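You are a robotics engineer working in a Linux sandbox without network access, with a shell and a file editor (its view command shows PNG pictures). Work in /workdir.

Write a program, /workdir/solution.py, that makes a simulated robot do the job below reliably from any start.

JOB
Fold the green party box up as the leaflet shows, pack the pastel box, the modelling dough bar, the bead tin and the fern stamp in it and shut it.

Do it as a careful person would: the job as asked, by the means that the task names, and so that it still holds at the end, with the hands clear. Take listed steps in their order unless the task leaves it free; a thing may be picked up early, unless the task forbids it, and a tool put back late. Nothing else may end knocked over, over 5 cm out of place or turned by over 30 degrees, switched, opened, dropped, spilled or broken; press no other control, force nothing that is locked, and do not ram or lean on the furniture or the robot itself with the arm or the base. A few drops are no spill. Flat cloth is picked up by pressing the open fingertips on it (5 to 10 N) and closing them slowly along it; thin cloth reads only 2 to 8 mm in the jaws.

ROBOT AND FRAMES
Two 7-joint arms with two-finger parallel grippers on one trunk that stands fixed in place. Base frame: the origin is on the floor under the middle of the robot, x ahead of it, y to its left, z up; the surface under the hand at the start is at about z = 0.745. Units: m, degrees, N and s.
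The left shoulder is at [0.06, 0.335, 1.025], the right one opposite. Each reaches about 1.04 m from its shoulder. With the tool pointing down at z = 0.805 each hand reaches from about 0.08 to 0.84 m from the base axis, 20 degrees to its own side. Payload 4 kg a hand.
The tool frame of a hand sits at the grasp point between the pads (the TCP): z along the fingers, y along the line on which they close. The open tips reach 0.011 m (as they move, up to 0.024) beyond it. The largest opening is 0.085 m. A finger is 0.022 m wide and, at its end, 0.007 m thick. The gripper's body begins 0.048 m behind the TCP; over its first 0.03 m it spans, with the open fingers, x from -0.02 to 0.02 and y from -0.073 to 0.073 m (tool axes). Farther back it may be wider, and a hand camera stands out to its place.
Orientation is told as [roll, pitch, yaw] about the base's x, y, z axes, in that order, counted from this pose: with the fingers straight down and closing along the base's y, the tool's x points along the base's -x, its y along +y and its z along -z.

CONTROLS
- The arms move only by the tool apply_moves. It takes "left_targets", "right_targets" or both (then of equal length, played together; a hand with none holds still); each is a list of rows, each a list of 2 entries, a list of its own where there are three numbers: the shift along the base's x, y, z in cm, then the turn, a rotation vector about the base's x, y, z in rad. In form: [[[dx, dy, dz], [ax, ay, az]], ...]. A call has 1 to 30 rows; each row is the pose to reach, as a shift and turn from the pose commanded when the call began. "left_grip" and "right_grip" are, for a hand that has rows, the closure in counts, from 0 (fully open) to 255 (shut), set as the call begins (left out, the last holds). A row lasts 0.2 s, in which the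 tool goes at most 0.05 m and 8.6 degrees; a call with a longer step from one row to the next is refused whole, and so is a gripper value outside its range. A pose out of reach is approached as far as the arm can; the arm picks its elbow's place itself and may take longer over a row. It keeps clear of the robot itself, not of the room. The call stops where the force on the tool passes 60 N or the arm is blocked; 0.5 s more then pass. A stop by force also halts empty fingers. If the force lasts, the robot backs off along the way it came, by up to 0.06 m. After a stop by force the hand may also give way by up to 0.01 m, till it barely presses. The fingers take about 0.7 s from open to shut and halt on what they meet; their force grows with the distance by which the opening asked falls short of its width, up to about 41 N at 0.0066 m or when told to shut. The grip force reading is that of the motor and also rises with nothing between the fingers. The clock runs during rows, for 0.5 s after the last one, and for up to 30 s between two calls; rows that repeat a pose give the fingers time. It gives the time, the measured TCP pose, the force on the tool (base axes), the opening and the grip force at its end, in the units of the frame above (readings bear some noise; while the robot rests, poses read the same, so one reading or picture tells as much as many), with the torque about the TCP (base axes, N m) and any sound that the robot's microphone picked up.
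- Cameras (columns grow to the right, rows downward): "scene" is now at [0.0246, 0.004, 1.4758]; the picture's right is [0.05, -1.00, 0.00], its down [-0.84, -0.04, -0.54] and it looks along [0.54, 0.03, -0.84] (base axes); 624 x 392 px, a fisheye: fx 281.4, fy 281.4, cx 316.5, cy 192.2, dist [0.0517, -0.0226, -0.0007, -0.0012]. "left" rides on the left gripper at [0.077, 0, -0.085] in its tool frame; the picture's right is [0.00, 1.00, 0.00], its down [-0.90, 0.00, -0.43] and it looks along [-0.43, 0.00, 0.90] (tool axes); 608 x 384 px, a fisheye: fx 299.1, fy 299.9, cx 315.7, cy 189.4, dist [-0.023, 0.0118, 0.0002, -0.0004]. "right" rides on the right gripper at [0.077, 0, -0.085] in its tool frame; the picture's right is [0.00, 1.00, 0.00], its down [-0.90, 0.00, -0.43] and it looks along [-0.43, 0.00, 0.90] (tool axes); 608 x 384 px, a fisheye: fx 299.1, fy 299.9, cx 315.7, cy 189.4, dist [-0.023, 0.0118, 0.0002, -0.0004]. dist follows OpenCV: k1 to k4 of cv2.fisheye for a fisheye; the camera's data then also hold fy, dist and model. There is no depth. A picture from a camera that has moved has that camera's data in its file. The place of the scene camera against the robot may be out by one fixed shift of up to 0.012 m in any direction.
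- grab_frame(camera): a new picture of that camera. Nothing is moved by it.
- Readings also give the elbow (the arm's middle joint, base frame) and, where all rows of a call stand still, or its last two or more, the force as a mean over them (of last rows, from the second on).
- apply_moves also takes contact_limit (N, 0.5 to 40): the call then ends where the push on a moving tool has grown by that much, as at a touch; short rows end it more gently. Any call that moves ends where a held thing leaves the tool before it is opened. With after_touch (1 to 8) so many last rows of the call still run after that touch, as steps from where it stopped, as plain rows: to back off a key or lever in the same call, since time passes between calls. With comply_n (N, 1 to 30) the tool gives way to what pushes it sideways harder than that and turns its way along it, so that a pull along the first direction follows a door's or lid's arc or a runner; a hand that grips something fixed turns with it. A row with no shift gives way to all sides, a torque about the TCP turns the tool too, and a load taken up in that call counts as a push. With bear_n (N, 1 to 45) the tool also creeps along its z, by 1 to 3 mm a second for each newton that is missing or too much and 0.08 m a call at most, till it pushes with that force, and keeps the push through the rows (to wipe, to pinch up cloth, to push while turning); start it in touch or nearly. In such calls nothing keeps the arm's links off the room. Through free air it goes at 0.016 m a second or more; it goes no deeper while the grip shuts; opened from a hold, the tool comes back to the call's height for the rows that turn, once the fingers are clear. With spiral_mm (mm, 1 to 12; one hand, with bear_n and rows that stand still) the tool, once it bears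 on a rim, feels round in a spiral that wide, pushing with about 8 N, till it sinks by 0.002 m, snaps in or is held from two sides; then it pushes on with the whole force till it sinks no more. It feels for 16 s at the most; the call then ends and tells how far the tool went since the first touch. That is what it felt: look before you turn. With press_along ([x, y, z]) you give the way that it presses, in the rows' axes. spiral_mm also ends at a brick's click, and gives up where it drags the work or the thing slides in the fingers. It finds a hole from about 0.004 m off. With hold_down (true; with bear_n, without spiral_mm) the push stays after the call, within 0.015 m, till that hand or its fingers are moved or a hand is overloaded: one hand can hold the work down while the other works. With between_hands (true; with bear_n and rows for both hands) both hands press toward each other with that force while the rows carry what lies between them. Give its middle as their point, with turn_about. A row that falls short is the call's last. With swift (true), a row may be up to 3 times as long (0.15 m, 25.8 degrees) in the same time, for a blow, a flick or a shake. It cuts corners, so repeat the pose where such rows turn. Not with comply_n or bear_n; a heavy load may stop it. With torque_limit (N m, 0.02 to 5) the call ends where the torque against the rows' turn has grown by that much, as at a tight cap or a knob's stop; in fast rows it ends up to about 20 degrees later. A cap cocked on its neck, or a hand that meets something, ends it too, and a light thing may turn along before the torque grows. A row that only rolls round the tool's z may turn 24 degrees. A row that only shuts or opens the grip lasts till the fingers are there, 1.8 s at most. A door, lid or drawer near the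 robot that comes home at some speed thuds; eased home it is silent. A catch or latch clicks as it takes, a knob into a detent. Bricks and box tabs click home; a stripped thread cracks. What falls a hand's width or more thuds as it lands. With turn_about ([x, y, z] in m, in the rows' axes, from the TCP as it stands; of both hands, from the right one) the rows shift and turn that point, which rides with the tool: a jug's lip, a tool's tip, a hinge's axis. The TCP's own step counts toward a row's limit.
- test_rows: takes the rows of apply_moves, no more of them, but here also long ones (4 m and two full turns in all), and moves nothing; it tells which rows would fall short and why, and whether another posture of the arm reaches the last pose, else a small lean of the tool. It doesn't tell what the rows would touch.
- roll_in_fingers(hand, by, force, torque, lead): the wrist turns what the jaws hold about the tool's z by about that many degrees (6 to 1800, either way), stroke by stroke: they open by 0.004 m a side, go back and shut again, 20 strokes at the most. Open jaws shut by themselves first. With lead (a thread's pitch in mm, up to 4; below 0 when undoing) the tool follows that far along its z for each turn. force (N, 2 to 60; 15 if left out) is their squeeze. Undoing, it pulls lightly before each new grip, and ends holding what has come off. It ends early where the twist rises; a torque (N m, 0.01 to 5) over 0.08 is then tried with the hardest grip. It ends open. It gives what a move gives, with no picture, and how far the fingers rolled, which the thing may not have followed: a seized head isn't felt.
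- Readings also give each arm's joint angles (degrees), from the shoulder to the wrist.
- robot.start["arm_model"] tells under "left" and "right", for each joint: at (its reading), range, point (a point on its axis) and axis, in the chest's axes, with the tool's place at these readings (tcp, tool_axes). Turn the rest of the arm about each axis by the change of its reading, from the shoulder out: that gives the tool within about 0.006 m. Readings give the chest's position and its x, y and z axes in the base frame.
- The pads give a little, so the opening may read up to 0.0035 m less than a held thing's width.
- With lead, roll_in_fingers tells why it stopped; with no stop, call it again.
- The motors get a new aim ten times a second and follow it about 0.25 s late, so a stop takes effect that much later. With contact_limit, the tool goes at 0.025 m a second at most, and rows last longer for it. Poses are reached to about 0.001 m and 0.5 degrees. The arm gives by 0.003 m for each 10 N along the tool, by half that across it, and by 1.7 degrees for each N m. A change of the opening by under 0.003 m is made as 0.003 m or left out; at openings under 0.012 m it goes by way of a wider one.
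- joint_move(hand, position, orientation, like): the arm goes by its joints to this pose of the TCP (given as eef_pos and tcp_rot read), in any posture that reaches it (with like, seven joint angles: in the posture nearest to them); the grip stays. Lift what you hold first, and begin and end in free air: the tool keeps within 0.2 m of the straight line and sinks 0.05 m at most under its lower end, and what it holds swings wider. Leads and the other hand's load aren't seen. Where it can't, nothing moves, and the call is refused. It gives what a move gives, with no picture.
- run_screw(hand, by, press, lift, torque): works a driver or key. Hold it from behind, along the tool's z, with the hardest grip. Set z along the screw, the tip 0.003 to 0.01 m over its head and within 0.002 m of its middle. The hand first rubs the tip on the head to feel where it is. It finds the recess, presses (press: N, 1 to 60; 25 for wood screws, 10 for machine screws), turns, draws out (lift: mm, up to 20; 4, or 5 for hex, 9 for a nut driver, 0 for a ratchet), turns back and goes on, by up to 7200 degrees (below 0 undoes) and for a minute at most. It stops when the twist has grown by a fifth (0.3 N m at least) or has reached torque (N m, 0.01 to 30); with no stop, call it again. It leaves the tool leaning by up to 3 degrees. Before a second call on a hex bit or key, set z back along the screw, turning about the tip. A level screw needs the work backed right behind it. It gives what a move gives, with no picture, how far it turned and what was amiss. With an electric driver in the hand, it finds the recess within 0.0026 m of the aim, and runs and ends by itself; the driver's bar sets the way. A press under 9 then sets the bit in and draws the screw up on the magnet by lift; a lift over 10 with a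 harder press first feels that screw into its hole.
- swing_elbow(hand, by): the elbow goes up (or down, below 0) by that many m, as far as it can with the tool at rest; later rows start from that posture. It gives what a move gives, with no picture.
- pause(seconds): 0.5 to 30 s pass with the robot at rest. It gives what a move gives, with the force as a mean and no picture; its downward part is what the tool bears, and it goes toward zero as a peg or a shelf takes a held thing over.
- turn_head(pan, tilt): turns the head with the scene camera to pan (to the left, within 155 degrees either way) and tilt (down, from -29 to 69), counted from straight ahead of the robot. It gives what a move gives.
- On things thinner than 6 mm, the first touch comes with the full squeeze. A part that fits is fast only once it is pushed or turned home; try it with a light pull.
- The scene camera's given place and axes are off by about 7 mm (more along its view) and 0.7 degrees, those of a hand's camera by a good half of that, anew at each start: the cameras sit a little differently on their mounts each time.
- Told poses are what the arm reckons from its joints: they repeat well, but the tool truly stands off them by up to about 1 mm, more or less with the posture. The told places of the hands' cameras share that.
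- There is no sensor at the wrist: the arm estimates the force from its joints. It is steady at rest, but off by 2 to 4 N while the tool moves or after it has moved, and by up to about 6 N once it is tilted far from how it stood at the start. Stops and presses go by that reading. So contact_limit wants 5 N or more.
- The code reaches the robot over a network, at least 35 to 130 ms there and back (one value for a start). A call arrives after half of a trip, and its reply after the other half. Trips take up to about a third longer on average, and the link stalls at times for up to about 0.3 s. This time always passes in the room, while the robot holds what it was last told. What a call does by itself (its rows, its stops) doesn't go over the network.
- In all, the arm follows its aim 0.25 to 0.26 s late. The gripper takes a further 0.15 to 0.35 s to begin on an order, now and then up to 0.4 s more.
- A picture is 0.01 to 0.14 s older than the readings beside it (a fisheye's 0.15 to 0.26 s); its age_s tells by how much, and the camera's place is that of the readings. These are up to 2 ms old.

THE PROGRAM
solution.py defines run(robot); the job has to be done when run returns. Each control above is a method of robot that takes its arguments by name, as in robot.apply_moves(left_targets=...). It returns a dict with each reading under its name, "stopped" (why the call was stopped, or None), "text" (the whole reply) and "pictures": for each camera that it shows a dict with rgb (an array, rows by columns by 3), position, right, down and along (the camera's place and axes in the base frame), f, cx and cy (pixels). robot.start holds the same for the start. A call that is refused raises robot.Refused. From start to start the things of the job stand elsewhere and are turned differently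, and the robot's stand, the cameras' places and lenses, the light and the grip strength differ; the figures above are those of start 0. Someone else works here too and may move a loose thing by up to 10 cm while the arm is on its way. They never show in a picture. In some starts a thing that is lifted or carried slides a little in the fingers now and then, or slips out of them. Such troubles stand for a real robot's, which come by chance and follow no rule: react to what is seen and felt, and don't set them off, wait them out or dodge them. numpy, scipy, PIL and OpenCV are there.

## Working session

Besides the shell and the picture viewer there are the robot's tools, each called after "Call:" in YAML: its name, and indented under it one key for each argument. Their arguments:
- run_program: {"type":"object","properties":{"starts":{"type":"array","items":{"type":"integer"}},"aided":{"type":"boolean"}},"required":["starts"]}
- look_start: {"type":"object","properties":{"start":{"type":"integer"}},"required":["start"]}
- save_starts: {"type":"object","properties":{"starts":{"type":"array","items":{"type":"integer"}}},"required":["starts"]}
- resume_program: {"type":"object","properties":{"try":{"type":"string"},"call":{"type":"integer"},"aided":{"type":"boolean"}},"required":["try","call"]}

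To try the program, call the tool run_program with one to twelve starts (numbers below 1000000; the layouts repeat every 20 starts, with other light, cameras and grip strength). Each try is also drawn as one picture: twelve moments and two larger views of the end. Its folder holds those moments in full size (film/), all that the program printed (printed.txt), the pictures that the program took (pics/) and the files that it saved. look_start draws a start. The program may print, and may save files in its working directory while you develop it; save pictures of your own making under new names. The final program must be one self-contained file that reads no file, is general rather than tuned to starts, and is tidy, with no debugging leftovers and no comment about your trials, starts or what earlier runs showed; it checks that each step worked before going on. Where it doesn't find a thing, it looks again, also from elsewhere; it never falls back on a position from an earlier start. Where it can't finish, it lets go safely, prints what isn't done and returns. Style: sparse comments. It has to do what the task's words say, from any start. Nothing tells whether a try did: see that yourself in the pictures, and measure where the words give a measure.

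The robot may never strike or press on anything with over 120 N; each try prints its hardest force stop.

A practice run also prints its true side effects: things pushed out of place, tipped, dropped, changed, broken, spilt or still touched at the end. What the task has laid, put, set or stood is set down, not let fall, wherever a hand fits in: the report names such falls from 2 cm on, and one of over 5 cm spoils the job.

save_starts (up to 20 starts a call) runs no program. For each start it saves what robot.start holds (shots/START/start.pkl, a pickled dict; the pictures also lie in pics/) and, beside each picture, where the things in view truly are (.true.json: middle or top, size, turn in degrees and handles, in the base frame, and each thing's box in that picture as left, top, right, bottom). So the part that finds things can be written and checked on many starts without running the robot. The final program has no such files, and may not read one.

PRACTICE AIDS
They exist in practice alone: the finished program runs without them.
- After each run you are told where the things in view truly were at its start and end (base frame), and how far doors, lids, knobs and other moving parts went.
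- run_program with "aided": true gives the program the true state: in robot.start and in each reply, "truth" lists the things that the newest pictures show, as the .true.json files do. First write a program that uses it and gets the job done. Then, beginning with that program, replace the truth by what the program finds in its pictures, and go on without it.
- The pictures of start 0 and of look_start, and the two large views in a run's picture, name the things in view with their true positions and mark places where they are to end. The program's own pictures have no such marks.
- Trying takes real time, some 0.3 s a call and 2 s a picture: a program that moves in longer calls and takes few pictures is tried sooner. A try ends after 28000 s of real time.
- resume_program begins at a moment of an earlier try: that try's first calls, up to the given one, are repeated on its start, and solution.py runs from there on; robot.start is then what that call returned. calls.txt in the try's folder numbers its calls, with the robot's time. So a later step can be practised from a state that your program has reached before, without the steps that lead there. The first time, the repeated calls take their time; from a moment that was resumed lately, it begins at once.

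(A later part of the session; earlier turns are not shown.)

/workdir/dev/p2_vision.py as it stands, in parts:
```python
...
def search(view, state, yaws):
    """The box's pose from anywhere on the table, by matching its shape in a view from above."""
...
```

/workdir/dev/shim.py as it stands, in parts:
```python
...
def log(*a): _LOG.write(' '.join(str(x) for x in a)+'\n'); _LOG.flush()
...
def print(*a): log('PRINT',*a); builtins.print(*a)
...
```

Call:
run_program:
  starts: [44,38,39,41,42,45,47,49,53,55,57,519]
  aided: true

```text
start 44: the program ran to its end; ended at 979 s after 588 calls; force stops 0; side effects: none; picture: runs/076_start44/film.png
truly, at the start (base frame, m): green party box middle [0.412, 0.331, 0.746], turned -67.0 degrees; pastel box middle [0.579, -0.038, 0.762], turned -141.0 degrees; green party box inside top [0.415, 0.333, 0.748], turned -67.0 degrees; modelling dough bar middle [0.508, -0.093, 0.763], turned -148.0 degrees; bead tin middle [0.527, 0.039, 0.762], turned -149.0 degrees; fern stamp middle [0.452, -0.015, 0.763], turned -138.0 degrees; party favours board middle [0.513, -0.018, 0.749], turned -144.0 degrees; green party box back wall middle [0.496, 0.366, 0.746], turned to -0.0 degrees (shut 90.0, open 0.0); green party box right outer wall middle [0.461, 0.213, 0.746], turned to 0.0 degrees (shut 90.0, open 0.0); green party box right back ear middle [0.541, 0.252, 0.746], turned to 0.0 degrees (shut 90.0, open 0.0); green party box right wall top middle [0.473, 0.182, 0.746], turned to 0.0 degrees (shut 90.0, open 0.0); green party box front wall middle [0.328, 0.296, 0.746], turned to 0.0 degrees (shut 90.0, open 0.0); green party box right front ear middle [0.376, 0.184, 0.746], turned to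 -0.0 degrees (shut 90.0, open 0.0); green party box right inner wall middle [0.486, 0.153, 0.746], turned to 0.0 degrees (shut 90.0, open 0.0); green party box lid middle [0.578, 0.4, 0.746], turned to 0.0 degrees (shut 90.0, open 0.0); green party box right lid wing middle [0.621, 0.3, 0.746], turned to 0.0 degrees (shut 90.0, open 0.0)
truly, at the end (base frame, m): green party box middle [0.373, 0.242, 0.746], turned -95.0 degrees; pastel box middle [0.399, 0.281, 0.756], turned 176.0 degrees; green party box inside top [0.377, 0.242, 0.748], turned -95.0 degrees; modelling dough bar middle [0.341, 0.211, 0.757], turned -94.0 degrees; bead tin middle [0.393, 0.207, 0.756], turned -94.0 degrees; fern stamp middle [0.34, 0.289, 0.757], turned -94.0 degrees; green party box left wall top middle [0.381, 0.337, 0.805], turned to 93.9 degrees (shut 90.0, open 0.0); green party box left outer wall middle [0.381, 0.341, 0.776], turned to 89.6 degrees (shut 90.0, open 0.0); green party box left inner wall middle [0.381, 0.333, 0.776], turned to 85.4 degrees (shut 90.0, open 0.0); green party box left lid wing middle [0.38, 0.324, 0.782], turned to 103.2 degrees (shut 90.0, open 0.0)
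truly, parts that move: green party box back wall turns from 90 (shut) to 0 (open) degrees: -0 at the start, -0 to 149.6 on the way, 91.1 at the end; green party box right outer wall turns from 90 (shut) to 0 (open) degrees: 0 at the start, -0.1 to 90.4 on the way, 89.5 at the end; green party box right back ear turns from 90 (shut) to 0 (open) degrees: 0 at the start, -34.4 to 160.1 on the way, 89.5 at the end; green party box right wall top turns from 90 (shut) to 0 (open) degrees: 0 at the start, -0.4 to 98.4 on the way, 88.7 at the end; green party box front wall turns from 90 (shut) to 0 (open) degrees: 0 at the start, 0 to 148.4 on the way, 89.2 at the end; green party box right front ear turns from 90 (shut) to 0 (open) degrees: -0 at the start, -34.7 to 160.6 on the way, 89.5 at the end; green party box right inner wall turns from 90 (shut) to 0 (open) degrees: 0 at the start, 0 to 107.4 on the way, 90.6 at the end; green party box lid turns from 90 (shut) to 0 (open) degrees: 0 at the start, -5 to 91 on the way, 91 at the end
The box is folded, packed and shut.

start 38: the program ran to its end; ended at 959 s after 565 calls; force stops 0; side effects: none; picture: runs/076_start38/film.png
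truly, at the start (base frame, m): green party box middle [0.466, 0.207, 0.746], turned -107.0 degrees; pastel box middle [0.543, -0.355, 0.762], turned 162.0 degrees; green party box inside top [0.47, 0.205, 0.748], turned -107.0 degrees; modelling dough bar middle [0.458, -0.326, 0.763], turned 155.0 degrees; bead tin middle [0.579, -0.27, 0.762], turned 154.0 degrees; fern stamp middle [0.492, -0.236, 0.763], turned 165.0 degrees; green party box back wall middle [0.553, 0.179, 0.746], turned to -0.0 degrees (shut 90.0, open 0.0); party favours board middle [0.523, -0.289, 0.749], turned 159.0 degrees; green party box right back ear middle [0.515, 0.063, 0.746], turned to 0.0 degrees (shut 90.0, open 0.0); green party box right outer wall middle [0.428, 0.084, 0.746], turned to 0.0 degrees (shut 90.0, open 0.0); green party box lid middle [0.638, 0.153, 0.746], turned to 0.0 degrees (shut 90.0, open 0.0); green party box left back ear middle [0.588, 0.297, 0.746], turned to 0.0 degrees (shut 90.0, open 0.0); green party box front wall middle [0.38, 0.234, 0.746], turned to 0.0 degrees (shut 90.0, open 0.0); green party box right wall top middle [0.418, 0.053, 0.746], turned to 0.0 degrees (shut 90.0, open 0.0); green party box left outer wall middle [0.504, 0.329, 0.746], turned to 0.0 degrees (shut 90.0, open 0.0); green party box right lid wing middle [0.607, 0.049, 0.746], turned to 0.0 degrees (shut 90.0, open 0.0)
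truly, at the end (base frame, m): green party box middle [0.434, 0.167, 0.746], turned -90.0 degrees; pastel box middle [0.457, 0.207, 0.756], turned 180.0 degrees; green party box inside top [0.438, 0.167, 0.748], turned -90.0 degrees; modelling dough bar middle [0.403, 0.134, 0.757], turned -90.0 degrees; bead tin middle [0.457, 0.135, 0.756], turned 90.0 degrees; fern stamp middle [0.399, 0.211, 0.757], turned -90.0 degrees
truly, parts that move: green party box back wall turns from 90 (shut) to 0 (open) degrees: -0 at the start, -0 to 148.1 on the way, 91.2 at the end; green party box right back ear turns from 90 (shut) to 0 (open) degrees: 0 at the start, -28 to 161.9 on the way, 89.5 at the end; green party box right outer wall turns from 90 (shut) to 0 (open) degrees: 0 at the start, -0.1 to 90.4 on the way, 89.5 at the end; green party box lid turns from 90 (shut) to 0 (open) degrees: 0 at the start, -4.7 to 91 on the way, 91 at the end; green party box left back ear turns from 90 (shut) to 0 (open) degrees: 0 at the start, -12.9 to 160.8 on the way, 89.5 at the end; green party box front wall turns from 90 (shut) to 0 (open) degrees: 0 at the start, 0 to 150.6 on the way, 89.2 at the end; green party box right wall top turns from 90 (shut) to 0 (open) degrees: 0 at the start, -0.4 to 98.6 on the way, 88 at the end; green party box left outer wall turns from 90 (shut) to 0 (open) degrees: 0 at the start, -0.1 to 91.1 on the way, 89.6 at the end
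The box is folded, packed and shut.

start 39: the program ran to its end; ended at 1121 s after 682 calls; force stops 0; side effects: none; picture: runs/076_start39/film.png
truly, at the start (base frame, m): green party box middle [0.453, 0.192, 0.746], turned -84.0 degrees; pastel box middle [0.511, -0.138, 0.762], turned -13.0 degrees; green party box inside top [0.457, 0.193, 0.748], turned -84.0 degrees; modelling dough bar middle [0.599, -0.16, 0.763], turned -20.0 degrees; bead tin middle [0.483, -0.226, 0.762], turned -21.0 degrees; fern stamp middle [0.572, -0.252, 0.763], turned -10.0 degrees; green party box back wall middle [0.543, 0.202, 0.746], turned to -0.0 degrees (shut 90.0, open 0.0); green party box right back ear middle [0.555, 0.08, 0.746], turned to 0.0 degrees (shut 90.0, open 0.0); green party box right outer wall middle [0.467, 0.065, 0.746], turned to 0.0 degrees (shut 90.0, open 0.0); green party box lid middle [0.632, 0.212, 0.746], turned to -0.0 degrees (shut 90.0, open 0.0); green party box right wall top middle [0.471, 0.032, 0.746], turned to 0.0 degrees (shut 90.0, open 0.0); green party box right lid wing middle [0.645, 0.104, 0.746], turned to 0.0 degrees (shut 90.0, open 0.0); party favours board middle [0.537, -0.202, 0.749], turned -16.0 degrees; green party box front wall middle [0.363, 0.182, 0.746], turned to 0.0 degrees (shut 90.0, open 0.0); green party box right inner wall middle [0.474, 0.0, 0.746], turned to 0.0 degrees (shut 90.0, open 0.0); green party box left back ear middle [0.528, 0.324, 0.746], turned to 0.0 degrees (shut 90.0, open 0.0)
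truly, at the end (base frame, m): green party box middle [0.433, 0.19, 0.746], turned -89.0 degrees; pastel box middle [0.454, 0.232, 0.756], turned 1.0 degrees; green party box inside top [0.437, 0.19, 0.748], turned -89.0 degrees; modelling dough bar middle [0.404, 0.156, 0.757], turned 90.0 degrees; bead tin middle [0.458, 0.158, 0.756], turned 91.0 degrees; fern stamp middle [0.396, 0.234, 0.757], turned -89.0 degrees; green party box left wall top middle [0.432, 0.285, 0.805], turned to 93.4 degrees (shut 90.0, open 0.0)
truly, parts that move: green party box back wall turns from 90 (shut) to 0 (open) degrees: -0 at the start, -0 to 149.4 on the way, 91.1 at the end; green party box right back ear turns from 90 (shut) to 0 (open) degrees: 0 at the start, -33.6 to 161.7 on the way, 89.5 at the end; green party box right outer wall turns from 90 (shut) to 0 (open) degrees: 0 at the start, -0.1 to 90.4 on the way, 89.5 at the end; green party box lid turns from 90 (shut) to 0 (open) degrees: -0 at the start, -5 to 91.1 on the way, 91.1 at the end; green party box right wall top turns from 90 (shut) to 0 (open) degrees: 0 at the start, -0.4 to 98.3 on the way, 86.9 at the end; green party box right lid wing turns from 90 (shut) to 0 (open) degrees: 0 at the start, 0 to 172 on the way, 98.1 at the end; green party box front wall turns from 90 (shut) to 0 (open) degrees: 0 at the start, -0.3 to 154 on the way, 89.2 at the end; green party box right inner wall turns from 90 (shut) to 0 (open) degrees: 0 at the start, 0 to 109.6 on the way, 92.4 at the end
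The box is folded, packed and shut.

start 41: the program ran to its end; ended at 992 s after 590 calls; force stops 0; side effects: none; picture: runs/076_start41/film.png
truly, at the start (base frame, m): green party box middle [0.525, 0.122, 0.746], turned -31.0 degrees; pastel box middle [0.519, -0.328, 0.762], turned -174.0 degrees; green party box inside top [0.527, 0.125, 0.748], turned -31.0 degrees; modelling dough bar middle [0.43, -0.336, 0.763], turned 179.0 degrees; bead tin middle [0.517, -0.235, 0.762], turned 178.0 degrees; fern stamp middle [0.424, -0.24, 0.763], turned -171.0 degrees; party favours board middle [0.474, -0.275, 0.749], turned -177.0 degrees; green party box front wall middle [0.479, 0.044, 0.746], turned to 0.0 degrees (shut 90.0, open 0.0); green party box left front ear middle [0.374, 0.108, 0.746], turned to -0.0 degrees (shut 90.0, open 0.0); green party box left outer wall middle [0.415, 0.188, 0.746], turned to 0.0 degrees (shut 90.0, open 0.0); green party box left wall top middle [0.387, 0.204, 0.746], turned to 0.0 degrees (shut 90.0, open 0.0); green party box right front ear middle [0.584, -0.018, 0.746], turned to -0.0 degrees (shut 90.0, open 0.0); green party box back wall middle [0.572, 0.2, 0.746], turned to -0.0 degrees (shut 90.0, open 0.0); green party box left inner wall middle [0.359, 0.221, 0.746], turned to 0.0 degrees (shut 90.0, open 0.0); green party box right outer wall middle [0.635, 0.056, 0.746], turned to 0.0 degrees (shut 90.0, open 0.0); green party box left back ear middle [0.466, 0.262, 0.746], turned to 0.0 degrees (shut 90.0, open 0.0)
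truly, at the end (base frame, m): green party box middle [0.437, 0.169, 0.746], turned -92.0 degrees; pastel box middle [0.461, 0.207, 0.756], turned 178.0 degrees; green party box inside top [0.441, 0.169, 0.748], turned -92.0 degrees; modelling dough bar middle [0.406, 0.136, 0.757], turned 88.0 degrees; bead tin middle [0.459, 0.134, 0.756], turned 88.0 degrees; fern stamp middle [0.403, 0.213, 0.757], turned -91.0 degrees
truly, parts that move: green party box front wall turns from 90 (shut) to 0 (open) degrees: 0 at the start, 0 to 152.3 on the way, 89.3 at the end; green party box left front ear turns from 90 (shut) to 0 (open) degrees: -0 at the start, -50 to 160.2 on the way, 89.5 at the end; green party box left outer wall turns from 90 (shut) to 0 (open) degrees: 0 at the start, -0.1 to 90.6 on the way, 89.5 at the end; green party box left wall top turns from 90 (shut) to 0 (open) degrees: 0 at the start, -0.4 to 98.3 on the way, 89.9 at the end; green party box right front ear turns from 90 (shut) to 0 (open) degrees: -0 at the start, -50 to 161.6 on the way, 89.5 at the end; green party box back wall turns from 90 (shut) to 0 (open) degrees: -0 at the start, -0 to 148.1 on the way, 91 at the end; green party box left inner wall turns from 90 (shut) to 0 (open) degrees: 0 at the start, -0.1 to 110.3 on the way, 89.4 at the end; green party box right outer wall turns from 90 (shut) to 0 (open) degrees: 0 at the start, -0.1 to 90.4 on the way, 89.5 at the end
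The box is folded, packed and shut.

start 42: the program ran to its end; ended at 938 s after 558 calls; force stops 0; side effects: none; picture: runs/076_start42/film.png
truly, at the start (base frame, m): green party box middle [0.482, 0.126, 0.746], turned -30.0 degrees; pastel box middle [0.468, -0.28, 0.762], turned 52.0 degrees; green party box inside top [0.484, 0.129, 0.748], turned -30.0 degrees; modelling dough bar middle [0.525, -0.21, 0.763], turned 45.0 degrees; bead tin middle [0.536, -0.343, 0.762], turned 44.0 degrees; fern stamp middle [0.598, -0.273, 0.763], turned 55.0 degrees; green party box right outer wall middle [0.593, 0.062, 0.746], turned to 0.0 degrees (shut 90.0, open 0.0); green party box right wall top middle [0.622, 0.046, 0.746], turned to 0.0 degrees (shut 90.0, open 0.0); green party box right front ear middle [0.544, -0.013, 0.746], turned to -0.0 degrees (shut 90.0, open 0.0); green party box front wall middle [0.437, 0.047, 0.746], turned to 0.0 degrees (shut 90.0, open 0.0); green party box right back ear middle [0.633, 0.143, 0.746], turned to 0.0 degrees (shut 90.0, open 0.0); green party box right inner wall middle [0.65, 0.03, 0.746], turned to 0.0 degrees (shut 90.0, open 0.0); green party box back wall middle [0.528, 0.205, 0.746], turned to -0.0 degrees (shut 90.0, open 0.0); green party box right lid wing middle [0.667, 0.229, 0.746], turned to 0.0 degrees (shut 90.0, open 0.0); green party box left outer wall middle [0.371, 0.189, 0.746], turned to 0.0 degrees (shut 90.0, open 0.0); party favours board middle [0.537, -0.284, 0.749], turned 49.0 degrees
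truly, at the end (base frame, m): green party box middle [0.45, 0.197, 0.746], turned -83.0 degrees; pastel box middle [0.468, 0.24, 0.756], turned -173.0 degrees; green party box inside top [0.454, 0.198, 0.748], turned -83.0 degrees; modelling dough bar middle [0.425, 0.159, 0.757], turned 97.0 degrees; bead tin middle [0.476, 0.168, 0.756], turned 97.0 degrees; fern stamp middle [0.409, 0.237, 0.757], turned 97.0 degrees; green party box left wall top middle [0.44, 0.292, 0.805], turned to 92.3 degrees (shut 90.0, open 0.0)
truly, parts that move: green party box right outer wall turns from 90 (shut) to 0 (open) degrees: 0 at the start, 0 to 90.4 on the way, 89.5 at the end; green party box right wall top turns from 90 (shut) to 0 (open) degrees: 0 at the start, -0.2 to 99.5 on the way, 89.3 at the end; green party box right front ear turns from 90 (shut) to 0 (open) degrees: -0 at the start, -45.2 to 160.7 on the way, 89.5 at the end; green party box front wall turns from 90 (shut) to 0 (open) degrees: 0 at the start, 0 to 151 on the way, 89.2 at the end; green party box right back ear turns from 90 (shut) to 0 (open) degrees: 0 at the start, -31.5 to 160.5 on the way, 89.5 at the end; green party box right inner wall turns from 90 (shut) to 0 (open) degrees: 0 at the start, 0 to 106.6 on the way, 90 at the end; green party box back wall turns from 90 (shut) to 0 (open) degrees: -0 at the start, -0 to 148.9 on the way, 91.2 at the end; green party box right lid wing turns from 90 (shut) to 0 (open) degrees: 0 at the start, 0 to 172 on the way, 98.1 at the end
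The box is folded, packed and shut.

start 45: the program ran to its end; ended at 993 s after 594 calls; force stops 0; side effects: none; picture: runs/076_start45/film.png
truly, at the start (base frame, m): green party box middle [0.573, 0.339, 0.746], turned -87.0 degrees; pastel box middle [0.65, -0.082, 0.762], turned -51.0 degrees; green party box inside top [0.577, 0.339, 0.748], turned -87.0 degrees; modelling dough bar middle [0.705, -0.153, 0.763], turned -58.0 degrees; bead tin middle [0.573, -0.133, 0.762], turned -59.0 degrees; fern stamp middle [0.627, -0.209, 0.763], turned -48.0 degrees; green party box right front ear middle [0.49, 0.212, 0.746], turned to -0.0 degrees (shut 90.0, open 0.0); green party box right outer wall middle [0.58, 0.211, 0.746], turned to 0.0 degrees (shut 90.0, open 0.0); green party box front wall middle [0.482, 0.334, 0.746], turned to 0.0 degrees (shut 90.0, open 0.0); green party box right wall top middle [0.581, 0.178, 0.746], turned to 0.0 degrees (shut 90.0, open 0.0); green party box right inner wall middle [0.583, 0.146, 0.746], turned to 0.0 degrees (shut 90.0, open 0.0); green party box right back ear middle [0.669, 0.222, 0.746], turned to 0.0 degrees (shut 90.0, open 0.0); green party box back wall middle [0.664, 0.344, 0.746], turned to -0.0 degrees (shut 90.0, open 0.0); green party box left front ear middle [0.477, 0.456, 0.746], turned to -0.0 degrees (shut 90.0, open 0.0); green party box left outer wall middle [0.566, 0.467, 0.746], turned to 0.0 degrees (shut 90.0, open 0.0); green party box right lid wing middle [0.76, 0.24, 0.746], turned to 0.0 degrees (shut 90.0, open 0.0)
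truly, at the end (base frame, m): green party box middle [0.45, 0.169, 0.746], turned -90.0 degrees; pastel box middle [0.472, 0.209, 0.756], turned 1.0 degrees; green party box inside top [0.454, 0.169, 0.748], turned -90.0 degrees; modelling dough bar middle [0.421, 0.134, 0.757], turned 90.0 degrees; bead tin middle [0.477, 0.136, 0.756], turned -89.0 degrees; fern stamp middle [0.416, 0.212, 0.757], turned 90.0 degrees
truly, parts that move: green party box right front ear turns from 90 (shut) to 0 (open) degrees: -0 at the start, -48.2 to 160.4 on the way, 89.5 at the end; green party box right outer wall turns from 90 (shut) to 0 (open) degrees: 0 at the start, 0 to 90.4 on the way, 89.6 at the end; green party box front wall turns from 90 (shut) to 0 (open) degrees: 0 at the start, 0 to 151.8 on the way, 89.1 at the end; green party box right wall top turns from 90 (shut) to 0 (open) degrees: 0 at the start, -0.3 to 98.6 on the way, 84.9 at the end; green party box right inner wall turns from 90 (shut) to 0 (open) degrees: 0 at the start, 0 to 108.6 on the way, 94.4 at the end; green party box right back ear turns from 90 (shut) to 0 (open) degrees: 0 at the start, -29.8 to 159.8 on the way, 89.5 at the end; green party box back wall turns from 90 (shut) to 0 (open) degrees: -0 at the start, -0 to 148.5 on the way, 91.2 at the end; green party box left front ear turns from 90 (shut) to 0 (open) degrees: -0 at the start, -48.2 to 160.3 on the way, 89.5 at the end
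The box is folded, packed and shut.

start 47: the program ran to its end; ended at 1024 s after 620 calls; force stops 0; side effects: none; picture: runs/076_start47/film.png
truly, at the start (base frame, m): green party box middle [0.538, 0.245, 0.746], turned -124.0 degrees; pastel box middle [0.554, -0.205, 0.762], turned -86.0 degrees; green party box inside top [0.542, 0.242, 0.748], turned -124.0 degrees; modelling dough bar middle [0.558, -0.295, 0.763], turned -93.0 degrees; bead tin middle [0.461, -0.203, 0.762], turned -94.0 degrees; fern stamp middle [0.462, -0.296, 0.763], turned -83.0 degrees; party favours board middle [0.499, -0.248, 0.749], turned -89.0 degrees; green party box right wall top middle [0.449, 0.111, 0.746], turned to 0.0 degrees (shut 90.0, open 0.0); green party box right outer wall middle [0.468, 0.138, 0.746], turned to 0.0 degrees (shut 90.0, open 0.0); green party box right inner wall middle [0.431, 0.084, 0.746], turned to 0.0 degrees (shut 90.0, open 0.0); green party box right front ear middle [0.396, 0.193, 0.746], turned to -0.0 degrees (shut 90.0, open 0.0); green party box right back ear middle [0.545, 0.093, 0.746], turned to 0.0 degrees (shut 90.0, open 0.0); green party box front wall middle [0.463, 0.295, 0.746], turned to 0.0 degrees (shut 90.0, open 0.0); green party box back wall middle [0.614, 0.194, 0.746], turned to -0.0 degrees (shut 90.0, open 0.0); green party box right lid wing middle [0.63, 0.053, 0.746], turned to 0.0 degrees (shut 90.0, open 0.0); green party box lid middle [0.689, 0.145, 0.746], turned to 0.0 degrees (shut 90.0, open 0.0)
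truly, at the end (base frame, m): green party box middle [0.431, 0.171, 0.746], turned -90.0 degrees; pastel box middle [0.455, 0.21, 0.756], turned 0.0 degrees; green party box inside top [0.435, 0.171, 0.748], turned -90.0 degrees; modelling dough bar middle [0.401, 0.137, 0.757], turned -90.0 degrees; bead tin middle [0.455, 0.137, 0.756], turned -89.0 degrees; fern stamp middle [0.395, 0.215, 0.757], turned -90.0 degrees
truly, parts that move: green party box right wall top turns from 90 (shut) to 0 (open) degrees: 0 at the start, -0.3 to 98.9 on the way, 89 at the end; green party box right outer wall turns from 90 (shut) to 0 (open) degrees: 0 at the start, -0.1 to 90.4 on the way, 89.5 at the end; green party box right inner wall turns from 90 (shut) to 0 (open) degrees: 0 at the start, 0 to 108.1 on the way, 90.3 at the end; green party box right front ear turns from 90 (shut) to 0 (open) degrees: -0 at the start, -50.2 to 160.6 on the way, 89.5 at the end; green party box right back ear turns from 90 (shut) to 0 (open) degrees: 0 at the start, -30 to 159.9 on the way, 89.5 at the end; green party box front wall turns from 90 (shut) to 0 (open) degrees: 0 at the start, 0 to 152.3 on the way, 89.2 at the end; green party box back wall turns from 90 (shut) to 0 (open) degrees: -0 at the start, -0 to 148.6 on the way, 91.1 at the end; green party box right lid wing turns from 90 (shut) to 0 (open) degrees: 0 at the start, 0 to 172 on the way, 98.1 at the end
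The box is folded, packed and shut.

start 49: the program ran to its end; ended at 1014 s after 591 calls; force stops 0; side effects: none; picture: runs/076_start49/film.png
truly, at the start (base frame, m): green party box middle [0.412, 0.221, 0.746], turned -91.0 degrees; pastel box middle [0.488, -0.163, 0.762], turned -135.0 degrees; green party box inside top [0.416, 0.221, 0.748], turned -91.0 degrees; modelling dough bar middle [0.423, -0.225, 0.763], turned -142.0 degrees; bead tin middle [0.428, -0.091, 0.762], turned -143.0 degrees; fern stamp middle [0.359, -0.153, 0.763], turned -132.0 degrees; green party box back wall middle [0.503, 0.22, 0.746], turned to -0.0 degrees (shut 90.0, open 0.0); party favours board middle [0.42, -0.15, 0.749], turned -138.0 degrees; green party box left back ear middle [0.503, 0.342, 0.746], turned to 0.0 degrees (shut 90.0, open 0.0); green party box lid middle [0.593, 0.218, 0.746], turned to 0.0 degrees (shut 90.0, open 0.0); green party box left outer wall middle [0.414, 0.349, 0.746], turned to 0.0 degrees (shut 90.0, open 0.0); green party box left lid wing middle [0.595, 0.327, 0.746], turned to 0.0 degrees (shut 90.0, open 0.0); green party box right back ear middle [0.5, 0.097, 0.746], turned to 0.0 degrees (shut 90.0, open 0.0); green party box left wall top middle [0.414, 0.382, 0.746], turned to 0.0 degrees (shut 90.0, open 0.0); green party box right outer wall middle [0.41, 0.093, 0.746], turned to 0.0 degrees (shut 90.0, open 0.0); green party box front wall middle [0.321, 0.222, 0.746], turned to 0.0 degrees (shut 90.0, open 0.0)
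truly, at the end (base frame, m): green party box middle [0.431, 0.17, 0.746], turned -90.0 degrees; pastel box middle [0.454, 0.211, 0.756], turned 180.0 degrees; green party box inside top [0.435, 0.17, 0.748], turned -90.0 degrees; modelling dough bar middle [0.401, 0.136, 0.757], turned -90.0 degrees; bead tin middle [0.454, 0.136, 0.756], turned -89.0 degrees; fern stamp middle [0.395, 0.214, 0.757], turned -89.0 degrees
truly, parts that move: green party box back wall turns from 90 (shut) to 0 (open) degrees: -0 at the start, -0 to 149.6 on the way, 91.1 at the end; green party box left back ear turns from 90 (shut) to 0 (open) degrees: 0 at the start, -16.1 to 160.2 on the way, 89.5 at the end; green party box lid turns from 90 (shut) to 0 (open) degrees: 0 at the start, -4.3 to 91.1 on the way, 91.1 at the end; green party box left outer wall turns from 90 (shut) to 0 (open) degrees: 0 at the start, -0.1 to 90.4 on the way, 89.6 at the end; green party box left lid wing turns from 90 (shut) to 0 (open) degrees: 0 at the start, 0 to 172 on the way, 103.2 at the end; green party box right back ear turns from 90 (shut) to 0 (open) degrees: 0 at the start, -34.5 to 159.5 on the way, 89.5 at the end; green party box left wall top turns from 90 (shut) to 0 (open) degrees: 0 at the start, -0.4 to 98.9 on the way, 93.8 at the end; green party box right outer wall turns from 90 (shut) to 0 (open) degrees: 0 at the start, -0.1 to 90.4 on the way, 89.5 at the end
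The box is folded, packed and shut.

start 53: the program ran to its end; ended at 1001 s after 586 calls; force stops 0; side effects: none; picture: runs/076_start53/film.png
truly, at the start (base frame, m): green party box middle [0.448, 0.198, 0.746], turned -56.0 degrees; pastel box middle [0.336, -0.249, 0.762], turned 100.0 degrees; green party box inside top [0.452, 0.2, 0.748], turned -56.0 degrees; modelling dough bar middle [0.322, -0.16, 0.763], turned 93.0 degrees; bead tin middle [0.429, -0.24, 0.762], turned 92.0 degrees; fern stamp middle [0.417, -0.147, 0.763], turned 103.0 degrees; green party box back wall middle [0.524, 0.249, 0.746], turned to -0.0 degrees (shut 90.0, open 0.0); green party box right back ear middle [0.591, 0.146, 0.746], turned to 0.0 degrees (shut 90.0, open 0.0); green party box lid middle [0.598, 0.298, 0.746], turned to -0.0 degrees (shut 90.0, open 0.0); green party box left back ear middle [0.455, 0.349, 0.746], turned to 0.0 degrees (shut 90.0, open 0.0); green party box right outer wall middle [0.52, 0.091, 0.746], turned to 0.0 degrees (shut 90.0, open 0.0); green party box left outer wall middle [0.377, 0.304, 0.746], turned to 0.0 degrees (shut 90.0, open 0.0); green party box front wall middle [0.373, 0.147, 0.746], turned to 0.0 degrees (shut 90.0, open 0.0); green party box right wall top middle [0.538, 0.064, 0.746], turned to 0.0 degrees (shut 90.0, open 0.0); green party box right lid wing middle [0.66, 0.209, 0.746], turned to 0.0 degrees (shut 90.0, open 0.0); green party box left lid wing middle [0.539, 0.389, 0.746], turned to 0.0 degrees (shut 90.0, open 0.0)
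truly, at the end (base frame, m): green party box middle [0.427, 0.196, 0.746], turned -96.0 degrees; pastel box middle [0.454, 0.235, 0.756], turned 174.0 degrees; green party box inside top [0.431, 0.196, 0.748], turned -96.0 degrees; modelling dough bar middle [0.394, 0.165, 0.757], turned 84.0 degrees; bead tin middle [0.446, 0.16, 0.756], turned 85.0 degrees; fern stamp middle [0.397, 0.243, 0.757], turned 84.0 degrees; green party box left wall top middle [0.437, 0.291, 0.805], turned to 91.0 degrees (shut 90.0, open 0.0)
truly, parts that move: green party box back wall turns from 90 (shut) to 0 (open) degrees: -0 at the start, -0 to 148.3 on the way, 91 at the end; green party box right back ear turns from 90 (shut) to 0 (open) degrees: 0 at the start, -28.8 to 160.6 on the way, 89.5 at the end; green party box lid turns from 90 (shut) to 0 (open) degrees: -0 at the start, -4.8 to 91.2 on the way, 91.1 at the end; green party box left back ear turns from 90 (shut) to 0 (open) degrees: 0 at the start, -13.2 to 162.1 on the way, 89.5 at the end; green party box right outer wall turns from 90 (shut) to 0 (open) degrees: 0 at the start, -0.1 to 90.4 on the way, 89.5 at the end; green party box left outer wall turns from 90 (shut) to 0 (open) degrees: 0 at the start, -0.1 to 90.6 on the way, 89.5 at the end; green party box front wall turns from 90 (shut) to 0 (open) degrees: 0 at the start, -0.4 to 150.3 on the way, 89.3 at the end; green party box right wall top turns from 90 (shut) to 0 (open) degrees: 0 at the start, -0.4 to 98.6 on the way, 89.5 at the end
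The box is folded, packed and shut.

start 55: the program ran to its end; ended at 1023 s after 599 calls; force stops 0; side effects: none; picture: runs/076_start55/film.png
truly, at the start (base frame, m): green party box middle [0.41, 0.113, 0.746], turned -151.0 degrees; pastel box middle [0.534, -0.346, 0.762], turned -161.0 degrees; green party box inside top [0.412, 0.11, 0.748], turned -151.0 degrees; modelling dough bar middle [0.449, -0.374, 0.763], turned -168.0 degrees; bead tin middle [0.512, -0.256, 0.762], turned -169.0 degrees; fern stamp middle [0.422, -0.282, 0.763], turned -158.0 degrees; green party box back wall middle [0.454, 0.034, 0.746], turned to -0.0 degrees (shut 90.0, open 0.0); green party box lid middle [0.498, -0.044, 0.746], turned to 0.0 degrees (shut 90.0, open 0.0); green party box left back ear middle [0.56, 0.095, 0.746], turned to 0.0 degrees (shut 90.0, open 0.0); green party box right back ear middle [0.347, -0.025, 0.746], turned to 0.0 degrees (shut 90.0, open 0.0); green party box left lid wing middle [0.594, 0.009, 0.746], turned to 0.0 degrees (shut 90.0, open 0.0); green party box right lid wing middle [0.404, -0.098, 0.746], turned to 0.0 degrees (shut 90.0, open 0.0); green party box left outer wall middle [0.521, 0.176, 0.746], turned to 0.0 degrees (shut 90.0, open 0.0); green party box right outer wall middle [0.298, 0.051, 0.746], turned to 0.0 degrees (shut 90.0, open 0.0); green party box tuck flap middle [0.54, -0.118, 0.746], turned to -0.0 degrees (shut 90.0, open 0.0); green party box left wall top middle [0.55, 0.192, 0.746], turned to 0.0 degrees (shut 90.0, open 0.0)
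truly, at the end (base frame, m): green party box middle [0.435, 0.17, 0.746], turned -90.0 degrees; pastel box middle [0.458, 0.212, 0.756], turned -180.0 degrees; green party box inside top [0.439, 0.17, 0.748], turned -90.0 degrees; modelling dough bar middle [0.405, 0.137, 0.757], turned -90.0 degrees; bead tin middle [0.459, 0.138, 0.756], turned -89.0 degrees; fern stamp middle [0.399, 0.215, 0.757], turned -89.0 degrees
truly, parts that move: green party box back wall turns from 90 (shut) to 0 (open) degrees: -0 at the start, -0 to 149 on the way, 91 at the end; green party box lid turns from 90 (shut) to 0 (open) degrees: 0 at the start, -4.8 to 91.2 on the way, 91.2 at the end; green party box left back ear turns from 90 (shut) to 0 (open) degrees: 0 at the start, -14.7 to 159.7 on the way, 89.5 at the end; green party box right back ear turns from 90 (shut) to 0 (open) degrees: 0 at the start, -31.7 to 159.9 on the way, 89.5 at the end; green party box left lid wing turns from 90 (shut) to 0 (open) degrees: 0 at the start, 0 to 172 on the way, 103.2 at the end; green party box right lid wing turns from 90 (shut) to 0 (open) degrees: 0 at the start, 0 to 172 on the way, 98.4 at the end; green party box left outer wall turns from 90 (shut) to 0 (open) degrees: 0 at the start, -0.1 to 90.6 on the way, 89.5 at the end; green party box right outer wall turns from 90 (shut) to 0 (open) degrees: 0 at the start, -0.1 to 90.5 on the way, 89.5 at the end
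The box is folded, packed and shut.

start 57: the program ran to its end; ended at 954 s after 554 calls; force stops 0; side effects: none; picture: runs/076_start57/film.png
truly, at the start (base frame, m): green party box middle [0.392, 0.129, 0.746], turned -85.0 degrees; pastel box middle [0.507, -0.209, 0.762], turned -103.0 degrees; green party box inside top [0.396, 0.129, 0.748], turned -85.0 degrees; modelling dough bar middle [0.485, -0.296, 0.763], turned -110.0 degrees; bead tin middle [0.418, -0.18, 0.762], turned -111.0 degrees; fern stamp middle [0.392, -0.269, 0.763], turned -100.0 degrees; green party box right back ear middle [0.493, 0.016, 0.746], turned to 0.0 degrees (shut 90.0, open 0.0); green party box back wall middle [0.483, 0.137, 0.746], turned to -0.0 degrees (shut 90.0, open 0.0); green party box right outer wall middle [0.404, 0.002, 0.746], turned to 0.0 degrees (shut 90.0, open 0.0); green party box right wall top middle [0.407, -0.031, 0.746], turned to 0.0 degrees (shut 90.0, open 0.0); green party box right lid wing middle [0.583, 0.038, 0.746], turned to 0.0 degrees (shut 90.0, open 0.0); green party box lid middle [0.572, 0.146, 0.746], turned to 0.0 degrees (shut 90.0, open 0.0); green party box right inner wall middle [0.41, -0.063, 0.746], turned to 0.0 degrees (shut 90.0, open 0.0); green party box right front ear middle [0.314, -0.001, 0.746], turned to -0.0 degrees (shut 90.0, open 0.0); green party box front wall middle [0.302, 0.121, 0.746], turned to 0.0 degrees (shut 90.0, open 0.0); green party box left back ear middle [0.47, 0.259, 0.746], turned to 0.0 degrees (shut 90.0, open 0.0)
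truly, at the end (base frame, m): green party box middle [0.424, 0.196, 0.746], turned -101.0 degrees; pastel box middle [0.454, 0.231, 0.756], turned 169.0 degrees; green party box inside top [0.428, 0.195, 0.748], turned -101.0 degrees; modelling dough bar middle [0.389, 0.168, 0.757], turned -101.0 degrees; bead tin middle [0.44, 0.158, 0.756], turned -101.0 degrees; fern stamp middle [0.397, 0.246, 0.757], turned -101.0 degrees; green party box left wall top middle [0.443, 0.29, 0.805], turned to 93.3 degrees (shut 90.0, open 0.0)
truly, parts that move: green party box right back ear turns from 90 (shut) to 0 (open) degrees: 0 at the start, -31 to 158.5 on the way, 89.5 at the end; green party box back wall turns from 90 (shut) to 0 (open) degrees: -0 at the start, -0 to 148.8 on the way, 91.2 at the end; green party box right outer wall turns from 90 (shut) to 0 (open) degrees: 0 at the start, -0.1 to 90.5 on the way, 89.5 at the end; green party box right wall top turns from 90 (shut) to 0 (open) degrees: 0 at the start, -0.3 to 99.3 on the way, 90.4 at the end; green party box right lid wing turns from 90 (shut) to 0 (open) degrees: 0 at the start, 0 to 172 on the way, 98.2 at the end; green party box lid turns from 90 (shut) to 0 (open) degrees: 0 at the start, -4.7 to 91 on the way, 91 at the end; green party box right inner wall turns from 90 (shut) to 0 (open) degrees: 0 at the start, 0 to 109.2 on the way, 89 at the end; green party box right front ear turns from 90 (shut) to 0 (open) degrees: -0 at the start, -36.9 to 160.8 on the way, 89.5 at the end
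The box is folded, packed and shut.

start 519: the program ran to its end; ended at 978 s after 581 calls; force stops 0; side effects: none; picture: runs/076_start519/film.png
truly, at the start (base frame, m): green party box middle [0.453, 0.192, 0.746], turned -84.0 degrees; pastel box middle [0.511, -0.138, 0.762], turned -13.0 degrees; green party box inside top [0.457, 0.193, 0.748], turned -84.0 degrees; modelling dough bar middle [0.599, -0.16, 0.763], turned -20.0 degrees; bead tin middle [0.483, -0.226, 0.762], turned -21.0 degrees; fern stamp middle [0.572, -0.252, 0.763], turned -10.0 degrees; party favours board middle [0.537, -0.202, 0.749], turned -16.0 degrees; green party box back wall middle [0.543, 0.202, 0.746], turned to -0.0 degrees (shut 90.0, open 0.0); green party box right back ear middle [0.555, 0.08, 0.746], turned to 0.0 degrees (shut 90.0, open 0.0); green party box lid middle [0.632, 0.212, 0.746], turned to -0.0 degrees (shut 90.0, open 0.0); green party box left back ear middle [0.528, 0.324, 0.746], turned to 0.0 degrees (shut 90.0, open 0.0); green party box right outer wall middle [0.467, 0.065, 0.746], turned to 0.0 degrees (shut 90.0, open 0.0); green party box left outer wall middle [0.439, 0.319, 0.746], turned to 0.0 degrees (shut 90.0, open 0.0); green party box front wall middle [0.363, 0.182, 0.746], turned to 0.0 degrees (shut 90.0, open 0.0); green party box right lid wing middle [0.645, 0.104, 0.746], turned to 0.0 degrees (shut 90.0, open 0.0); green party box right wall top middle [0.471, 0.032, 0.746], turned to 0.0 degrees (shut 90.0, open 0.0)
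truly, at the end (base frame, m): green party box middle [0.448, 0.193, 0.746], turned -89.0 degrees; pastel box middle [0.471, 0.234, 0.756], turned 1.0 degrees; green party box inside top [0.452, 0.193, 0.748], turned -89.0 degrees; modelling dough bar middle [0.418, 0.159, 0.757], turned 91.0 degrees; bead tin middle [0.471, 0.161, 0.756], turned 91.0 degrees; fern stamp middle [0.413, 0.237, 0.757], turned 91.0 degrees
truly, parts that move: green party box back wall turns from 90 (shut) to 0 (open) degrees: -0 at the start, -0 to 148.1 on the way, 91.1 at the end; green party box right back ear turns from 90 (shut) to 0 (open) degrees: 0 at the start, -28.3 to 159.5 on the way, 89.5 at the end; green party box lid turns from 90 (shut) to 0 (open) degrees: -0 at the start, -4.8 to 91.1 on the way, 91 at the end; green party box left back ear turns from 90 (shut) to 0 (open) degrees: 0 at the start, -13.1 to 161.4 on the way, 89.5 at the end; green party box right outer wall turns from 90 (shut) to 0 (open) degrees: 0 at the start, -0.1 to 90.4 on the way, 89.5 at the end; green party box left outer wall turns from 90 (shut) to 0 (open) degrees: 0 at the start, -0.1 to 90.6 on the way, 89.6 at the end; green party box front wall turns from 90 (shut) to 0 (open) degrees: 0 at the start, 0 to 151.1 on the way, 89.2 at the end; green party box right lid wing turns from 90 (shut) to 0 (open) degrees: 0 at the start, 0 to 172 on the way, 97.9 at the end
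The box is folded, packed and shut.
```

```bash
cd /workdir; ./S 076 | grep -v "^ plan\|^scans\|STOP stopped in row 2\|^end\|PRINT The box"
```

```text
== 076_start38
280 R (34 6 35) F(1 1 -1) w0 d(-0,2,-0.0) B=88 F=88 li=89 lt=91 sw52 n569 q[21, 64, -59, 79, 67, 57, 94] !!FAIL
328 STOP stopped in row 1 (right hand): the held thing left the tool; the commanded pose is now the measured one w 0.0 0.0 [0.4, 0.0, 0.7]
341 L (-32 2 30) F(-1 1 0) w0 d(-1,1,0.1) ri=91 rt=88 sw65 n364 q[-36, 64, -79, 121, 83, 58, 92] !!FAIL
locates 534:0.96(2,-3,1.0) 541:0.95(2,-3,0.2)
== 076_start39
405 R (34 4 38) F(0 -2 -2) w0 d(3,0,0.2) li=90 lt=89 sw59 n539 q[21, 66, -67, 86, 76, 62, 77] !!FAIL
450 STOP stopped in row 1 (right hand): the held thing left the tool; the commanded pose is now the measured one w 0.0 0.0 [0.4, 0.1, 0.7]
451 STOP stopped in row 1 (right hand): the held thing left the tool; the commanded pose is now the measured one w 0.0 0.0 [0.4, 0.1, 0.7]
473 L (-34 1 28) F(-2 -0 -1) w0 d(-1,-0,-0.1) B=89 F=89 ri=92 rt=87 sw40 n326 q[-30, 46, -59, 129, 76, 33, 96] !!FAIL
514 ITEM pastel right 0.76 [427.8 227. 6. ] true box[-28. -1.8 84. ] tilt0 err(-4 -1 6)
560 ITEM bead right 0.79 [426.1 167.9 88. ] true box[26.2 -0.9 84. ] tilt0 err(1 -4 -3)
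locates 33:0.94(3,1,0.0) 76:0.96(3,1,-0.1) 112:0.97(3,0,0.4) 148:0.97(3,1,-0.0) 603:0.93(3,1,0.2) 650:0.98(3,-1,0.8)
== 076_start41
locates
== 076_start42
394 ITEM pastel right 0.72 [440.2 229.6 16. ] true box[-28.6 1.4 79. ] tilt1 err(-2 -7 9)
locates
== 076_start44
297 R (33 2 38) F(0 -2 1) w0 d(1,-1,-0.1) B=88 F=88 li=91 lt=88 sw61 n620 q[38, 71, -66, 66, 76, 70, 67] !!FAIL
470 ITEM bead right 0.71 [365.2 216.2 72. ] true box[25.3 0.6 85. ] tilt0 err(2 -4 -13)
locates 314:0.78(-1,-0,-0.2)
== 076_start45
281 R (35 3 37) F(1 -0 -2) w0 d(1,-1,-0.4) B=88 li=88 lt=91 sw52 n603 q[21, 66, -57, 70, 60, 56, 116] !!FAIL
475 ITEM bead right 0.70 [454.5 149.6 102. ] true box[25. 6. 87.] tilt0 err(-4 -0 12)
locates 570:0.78(-1,-1,-0.4)
== 076_start47
411 STOP stopped in row 6 (right hand): the held thing left the tool; the commanded pose is now the measured one w 0.0 0.0 [0.4, 0.1, 0.849]
415 ITEM pastel right 0.02 [438.6 233.2 28. ] true box[133.5 -13.4 8. ] tilt0 err(-195 22 27)
419 ITEM pastel right 0.18 [373.7 103.6 122. ] true box[133.5 -13.4 8. ] tilt0 err(-66 -44 -59)
442 ITEM pastel right 0.92 [412.8 -26.1 4. ] true box[196.4 -13.9 8. ] tilt0 err(1 -4 1)
501 ITEM bead right 0.77 [430.4 148.9 102. ] true box[26.1 2.8 86. ] tilt0 err(-3 -4 11)
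locates
== 076_start49
285 R (35 -1 36) F(0 -1 1) w0 d(-0,0,0.1) lt=91 sw60 n562 q[30, 68, -68, 81, 78, 67, 65] !!FAIL
329 STOP stopped in row 1 (right hand): the held thing left the tool; the commanded pose is now the measured one w 0.0 0.0 [0.398, 0.1, 0.7]
346 L (-34 3 30) F(-1 -1 -0) w0 d(1,2,-0.3) ri=86 rt=93 sw63 n317 q[-48, 62, -79, 130, 81, 53, 109] !!FAIL
403 ITEM pastel right 0.75 [430.1 205.5 8. ] true box[-28.9 1.5 86. ] tilt0 err(-4 -1 8)
450 ITEM bead right 0.74 [425.1 148.8 102. ] true box[26. 0.5 83. ] tilt1 err(-2 -5 12)
469 STOP stopped in row 6 (right hand): the held thing left the tool; the commanded pose is now the measured one w 0.0 0.0 [0.4, -0.0, 0.8]
locates 301:0.77(-1,1,-0.3)
== 076_start519
284 R (34 1 37) F(-1 -1 -2) w0 d(1,-0,0.0) B=88 li=91 lt=89 sw59 n546 q[21, 66, -67, 85, 76, 61, 79] !!FAIL
391 ITEM pastel right 0.75 [446.9 222.3 172. ] true box[-30.2 -0.1 86. ] tilt0 err(4 -0 -7)
437 ITEM bead right 0.78 [447.5 168.5 84. ] true box[23.7 0.2 85. ] tilt0 err(4 -1 -6)
458 STOP stopped in row 16 (right hand): the held thing left the tool; the commanded pose is now the measured one w 0.0 0.036 [0.5, -0.1, 0.8]
locates 149:0.89(-3,-1,-0.0) 391:0.95(1,-3,-0.1)
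== 076_start53
436 STOP stopped in row 1 (right hand): the held thing left the tool; the commanded pose is now the measured one w 0.0 0.0 [0.3, -0.2, 0.7]
locates 399:0.96(-0,-3,-0.4) 444:0.97(-1,-3,-0.4) 467:0.96(-1,-3,-0.4) 490:0.97(-0,-3,-0.3)
== 076_start55
341 STOP stopped in row 1 (right hand): the held thing left the tool; the commanded pose is now the measured one w 0.0 0.0 [0.3, 0.1, 0.7]
342 STOP stopped in row 1 (right hand): the held thing left the tool; the commanded pose is now the measured one w 0.0 0.0 [0.3, 0.1, 0.7]
357 L (-33 5 30) F(-1 0 -0) w0 d(-1,1,-0.4) F=89 ri=89 rt=90 sw64 n319 q[-44, 62, -80, 130, 82, 54, 105] !!FAIL
409 STOP stopped in row 3 (right hand): the held thing left the tool; the commanded pose is now the measured one w 0.0 0.0 [0.5, -0.3, 0.835]
481 ITEM bead right 0.76 [425. 146. 94.] true box[24.7 0.1 81. ] tilt0 err(3 -6 4)
locates 33:0.92(-1,3,0.4) 183:0.76(-0,2,0.1) 521:0.84(2,3,0.8)
== 076_start57
locates 296:0.73(-1,0,-0.1)
```

```bash
cd /workdir; cat > /tmp/t.py <<'E'
import re,glob,numpy as np
for d in sorted(glob.glob('/workdir/runs/0[67]*')):
    try: L=open(d+'/log.txt').read().split('\n')
    except: continue
    if len(L)<300: continue
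    last={}; out=[]; pd=None; drop=False
    for l in L:
        if 'STOP' in l and 'right hand' in l and re.search(r'w \S+ 0\.0',l): drop=True
        m=re.match(r'(\d+)\s+ITEM (\w+) (\w+) (\S+) .*true box\[(.*)\] tilt',l)
        if m:
            p=np.array([float(x) for x in m[5].split()])
            if m[2] in last and p[2]<19 and p[2]>15 and last[m[2]][2]<19 and np.linalg.norm(p-last[m[2]])>12: out.append(f'{m[1]}:{m[2]} moved {np.linalg.norm(p-last[m[2]]):.0f}')
            last[m[2]]=p
        m=re.search(r'^(\d+) (\S+).* d\((-?\d+),(-?\d+),',l)
        if m:
            q=np.array([int(m[3]),int(m[4])])
            if pd is not None and np.linalg.norm(q)>15 and np.linalg.norm(q-pd)>15 and not re.search('carry|calib|viewpoint|find_blank',m[2]): out.append(f'{m[1]}:{m[2]} box {q}')
            pd=q
    if out: print(d[14:],*out)
E
python3 /tmp/t.py; for s in 53 55 519 49; do echo == $s; grep -n "pack_item" runs/076_start$s/log.txt | wc -l; done; ./V 076_start53 425 446 | cut -c1-150
```

```text
062_start0 85:crease_back box [ 1 35]
062_start3 42:lay_blank_ready box [-21  -9] 104:crease_back box [ 1 34]
062_start7 42:lay_blank_ready box [ 0 16] 86:crease_back box [ 2 36] 385:pastel moved 31
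063_start4 85:crease_back box [ 1 34]
063_start7 41:lay_blank_ready box [-2 15] 86:crease_back box [ 3 35]
064_start11 67:crease_back box [ 2 35]
064_start13 41:lay_blank_ready box [-3 18] 59:lay_blank_ready box [-1 15] 449:dough moved 77
064_start5 41:lay_blank_ready box [-10  34] 137:crease_back box [ 0 35]
065_start1 40:lay_blank_ready box [ 6 16] 101:crease_back box [ 1 35] 483:fern moved 44
065_start10 39:lay_blank_ready box [-15   5] 56:lay_blank_ready box [-7 14] 118:crease_back box [ 2 33] 442:dough moved 94
065_start2 133:crease_back box [ 0 35]
065_start6 84:crease_back box [ 1 34]
065_start9 82:crease_back box [ 1 34] 404:dough moved 54
066_start14 94:crease_back box [ 1 34]
066_start17 90:crease_back box [ 0 32]
066_start18 95:crease_back box [ 1 35]
066_start19 126:crease_back box [ 1 32]
067_start11 67:crease_back box [ 1 33]
067_start12 119:crease_back box [ 0 34]
067_start15 116:crease_back box [-1 31] 405:pastel moved 29
067_start16 109:crease_back box [ 2 35]
067_start3 120:crease_back box [ 1 33]
067_start4 104:crease_back box [ 2 34]
067_start8 96:crease_back box [ 0 35] 410:pastel moved 31
068_start22 106:crease_back box [ 2 36]
068_start25 98:crease_back box [ 0 34] 512:pack_item>pick box [-19   1] 522:fern moved 61
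068_start27 99:crease_back box [ 0 34] 477:fern moved 73
068_start29 97:crease_back box [ 2 35]
068_start33 115:crease_back box [ 1 34] 436:dough moved 60
068_start37 94:crease_back box [ 2 33]
068_start4 100:crease_back box [ 1 34]
072_start20 93:crease_back box [ 2 36]
072_start23 109:crease_back box [ 1 32]
072_start24 103:crease_back box [ 0 33] 440:dough moved 70
072_start25 97:crease_back box [ 1 36] 482:fern moved 71
072_start26 98:crease_back box [ 1 34] 438:dough moved 62
072_start28 94:crease_back box [ 2 34]
072_start30 96:crease_back box [ 1 36]
072_start31 65:crease_back box [-1 34]
072_start32 126:crease_back box [ 0 34] 444:pastel moved 29
072_start34 94:crease_back box [ 1 34] 477:fern moved 85
072_start35 108:crease_back box [ 2 34] 454:bead moved 87
072_start36 94:crease_back box [ 2 36]
076_start38 93:crease_back box [ 1 34]
076_start39 210:crease_back box [ 1 32]
076_start41 106:crease_back box [ 2 35]
076_start42 97:crease_back box [ 1 34]
076_start44 103:crease_back box [ 1 35]
076_start45 96:crease_back box [ 1 36] 457:bead moved 76
076_start47 98:crease_back box [ 1 36]
076_start49 93:crease_back box [ 1 34] 477:fern moved 71
076_start519 95:crease_back box [ 1 31] 467:fern moved 84
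076_start53 110:crease_back box [ 1 31] 425:dough moved 77
076_start55 108:crease_back box [ 2 34]
076_start57 92:crease_back box [ 1 34]
== 53
77
== 55
76
== 519
78
== 49
77
425 ITEM dough scene 0.87 [ 371.5 -222. 98. ] true box[423.6 -11.8 18. ] tilt0 err(0 7 1)
428 pack_item>pick R (424 -6 129) F(1 0 -0) w85 d(-0,-2,-0.2)
431 ITEM dough right 0.96 [ 366.5 -222. 98. ] true box[423.6 -11.8 18. ] tilt0 err(1 2 1)
432 pack_item>pick R (424 -11 39) F(-1 2 -1) w73 d(-0,-2,-0.1)
433 . R (424 -10 20) F(2 1 -0) w73 
434 . R (423 -10 21) F(2 1 1) w73 
435 . R (423 -11 9) F(1 1 9) w66 touch
436 STOP stopped in row 1 (right hand): the held thing left the tool; the commanded pose is now the measured one w 0.0 0.0 [0.3, -0.2, 0.7]
437 pack_item>pick R (425 -10 15) F(0 0 -1) w74 
438 pack_item>pick>take>grip R (425 -11 12) F(-0 -0 -1) w66 
439 pack_item>pick R (424 -11 68) F(0 1 -1) w66 
440 pack_item>pick>to_gate R (250 -20 91) F(2 2 -1) w66 
441 pack_item>put_in R (24 -30 81) F(2 1 -2) w66 
444 LOCATE right 0.97 [424.6 197.9 -96.1] d(-1,-3,-0.4) sd [0.1 0.4 0.1] lid=2 rbe=86 |
444 ITEM dough right 0.92 [391.7 177.6 82. ] true box[ 23.5 -32.3 87. ] tilt0 err(0 2 -2)
445 pack_item>put_in R (21 -30 82) F(-1 1 -1) w66 d(-1,-3,-0.4)
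446 . R (34 -30 12) F(-2 -1 3) w66 
```

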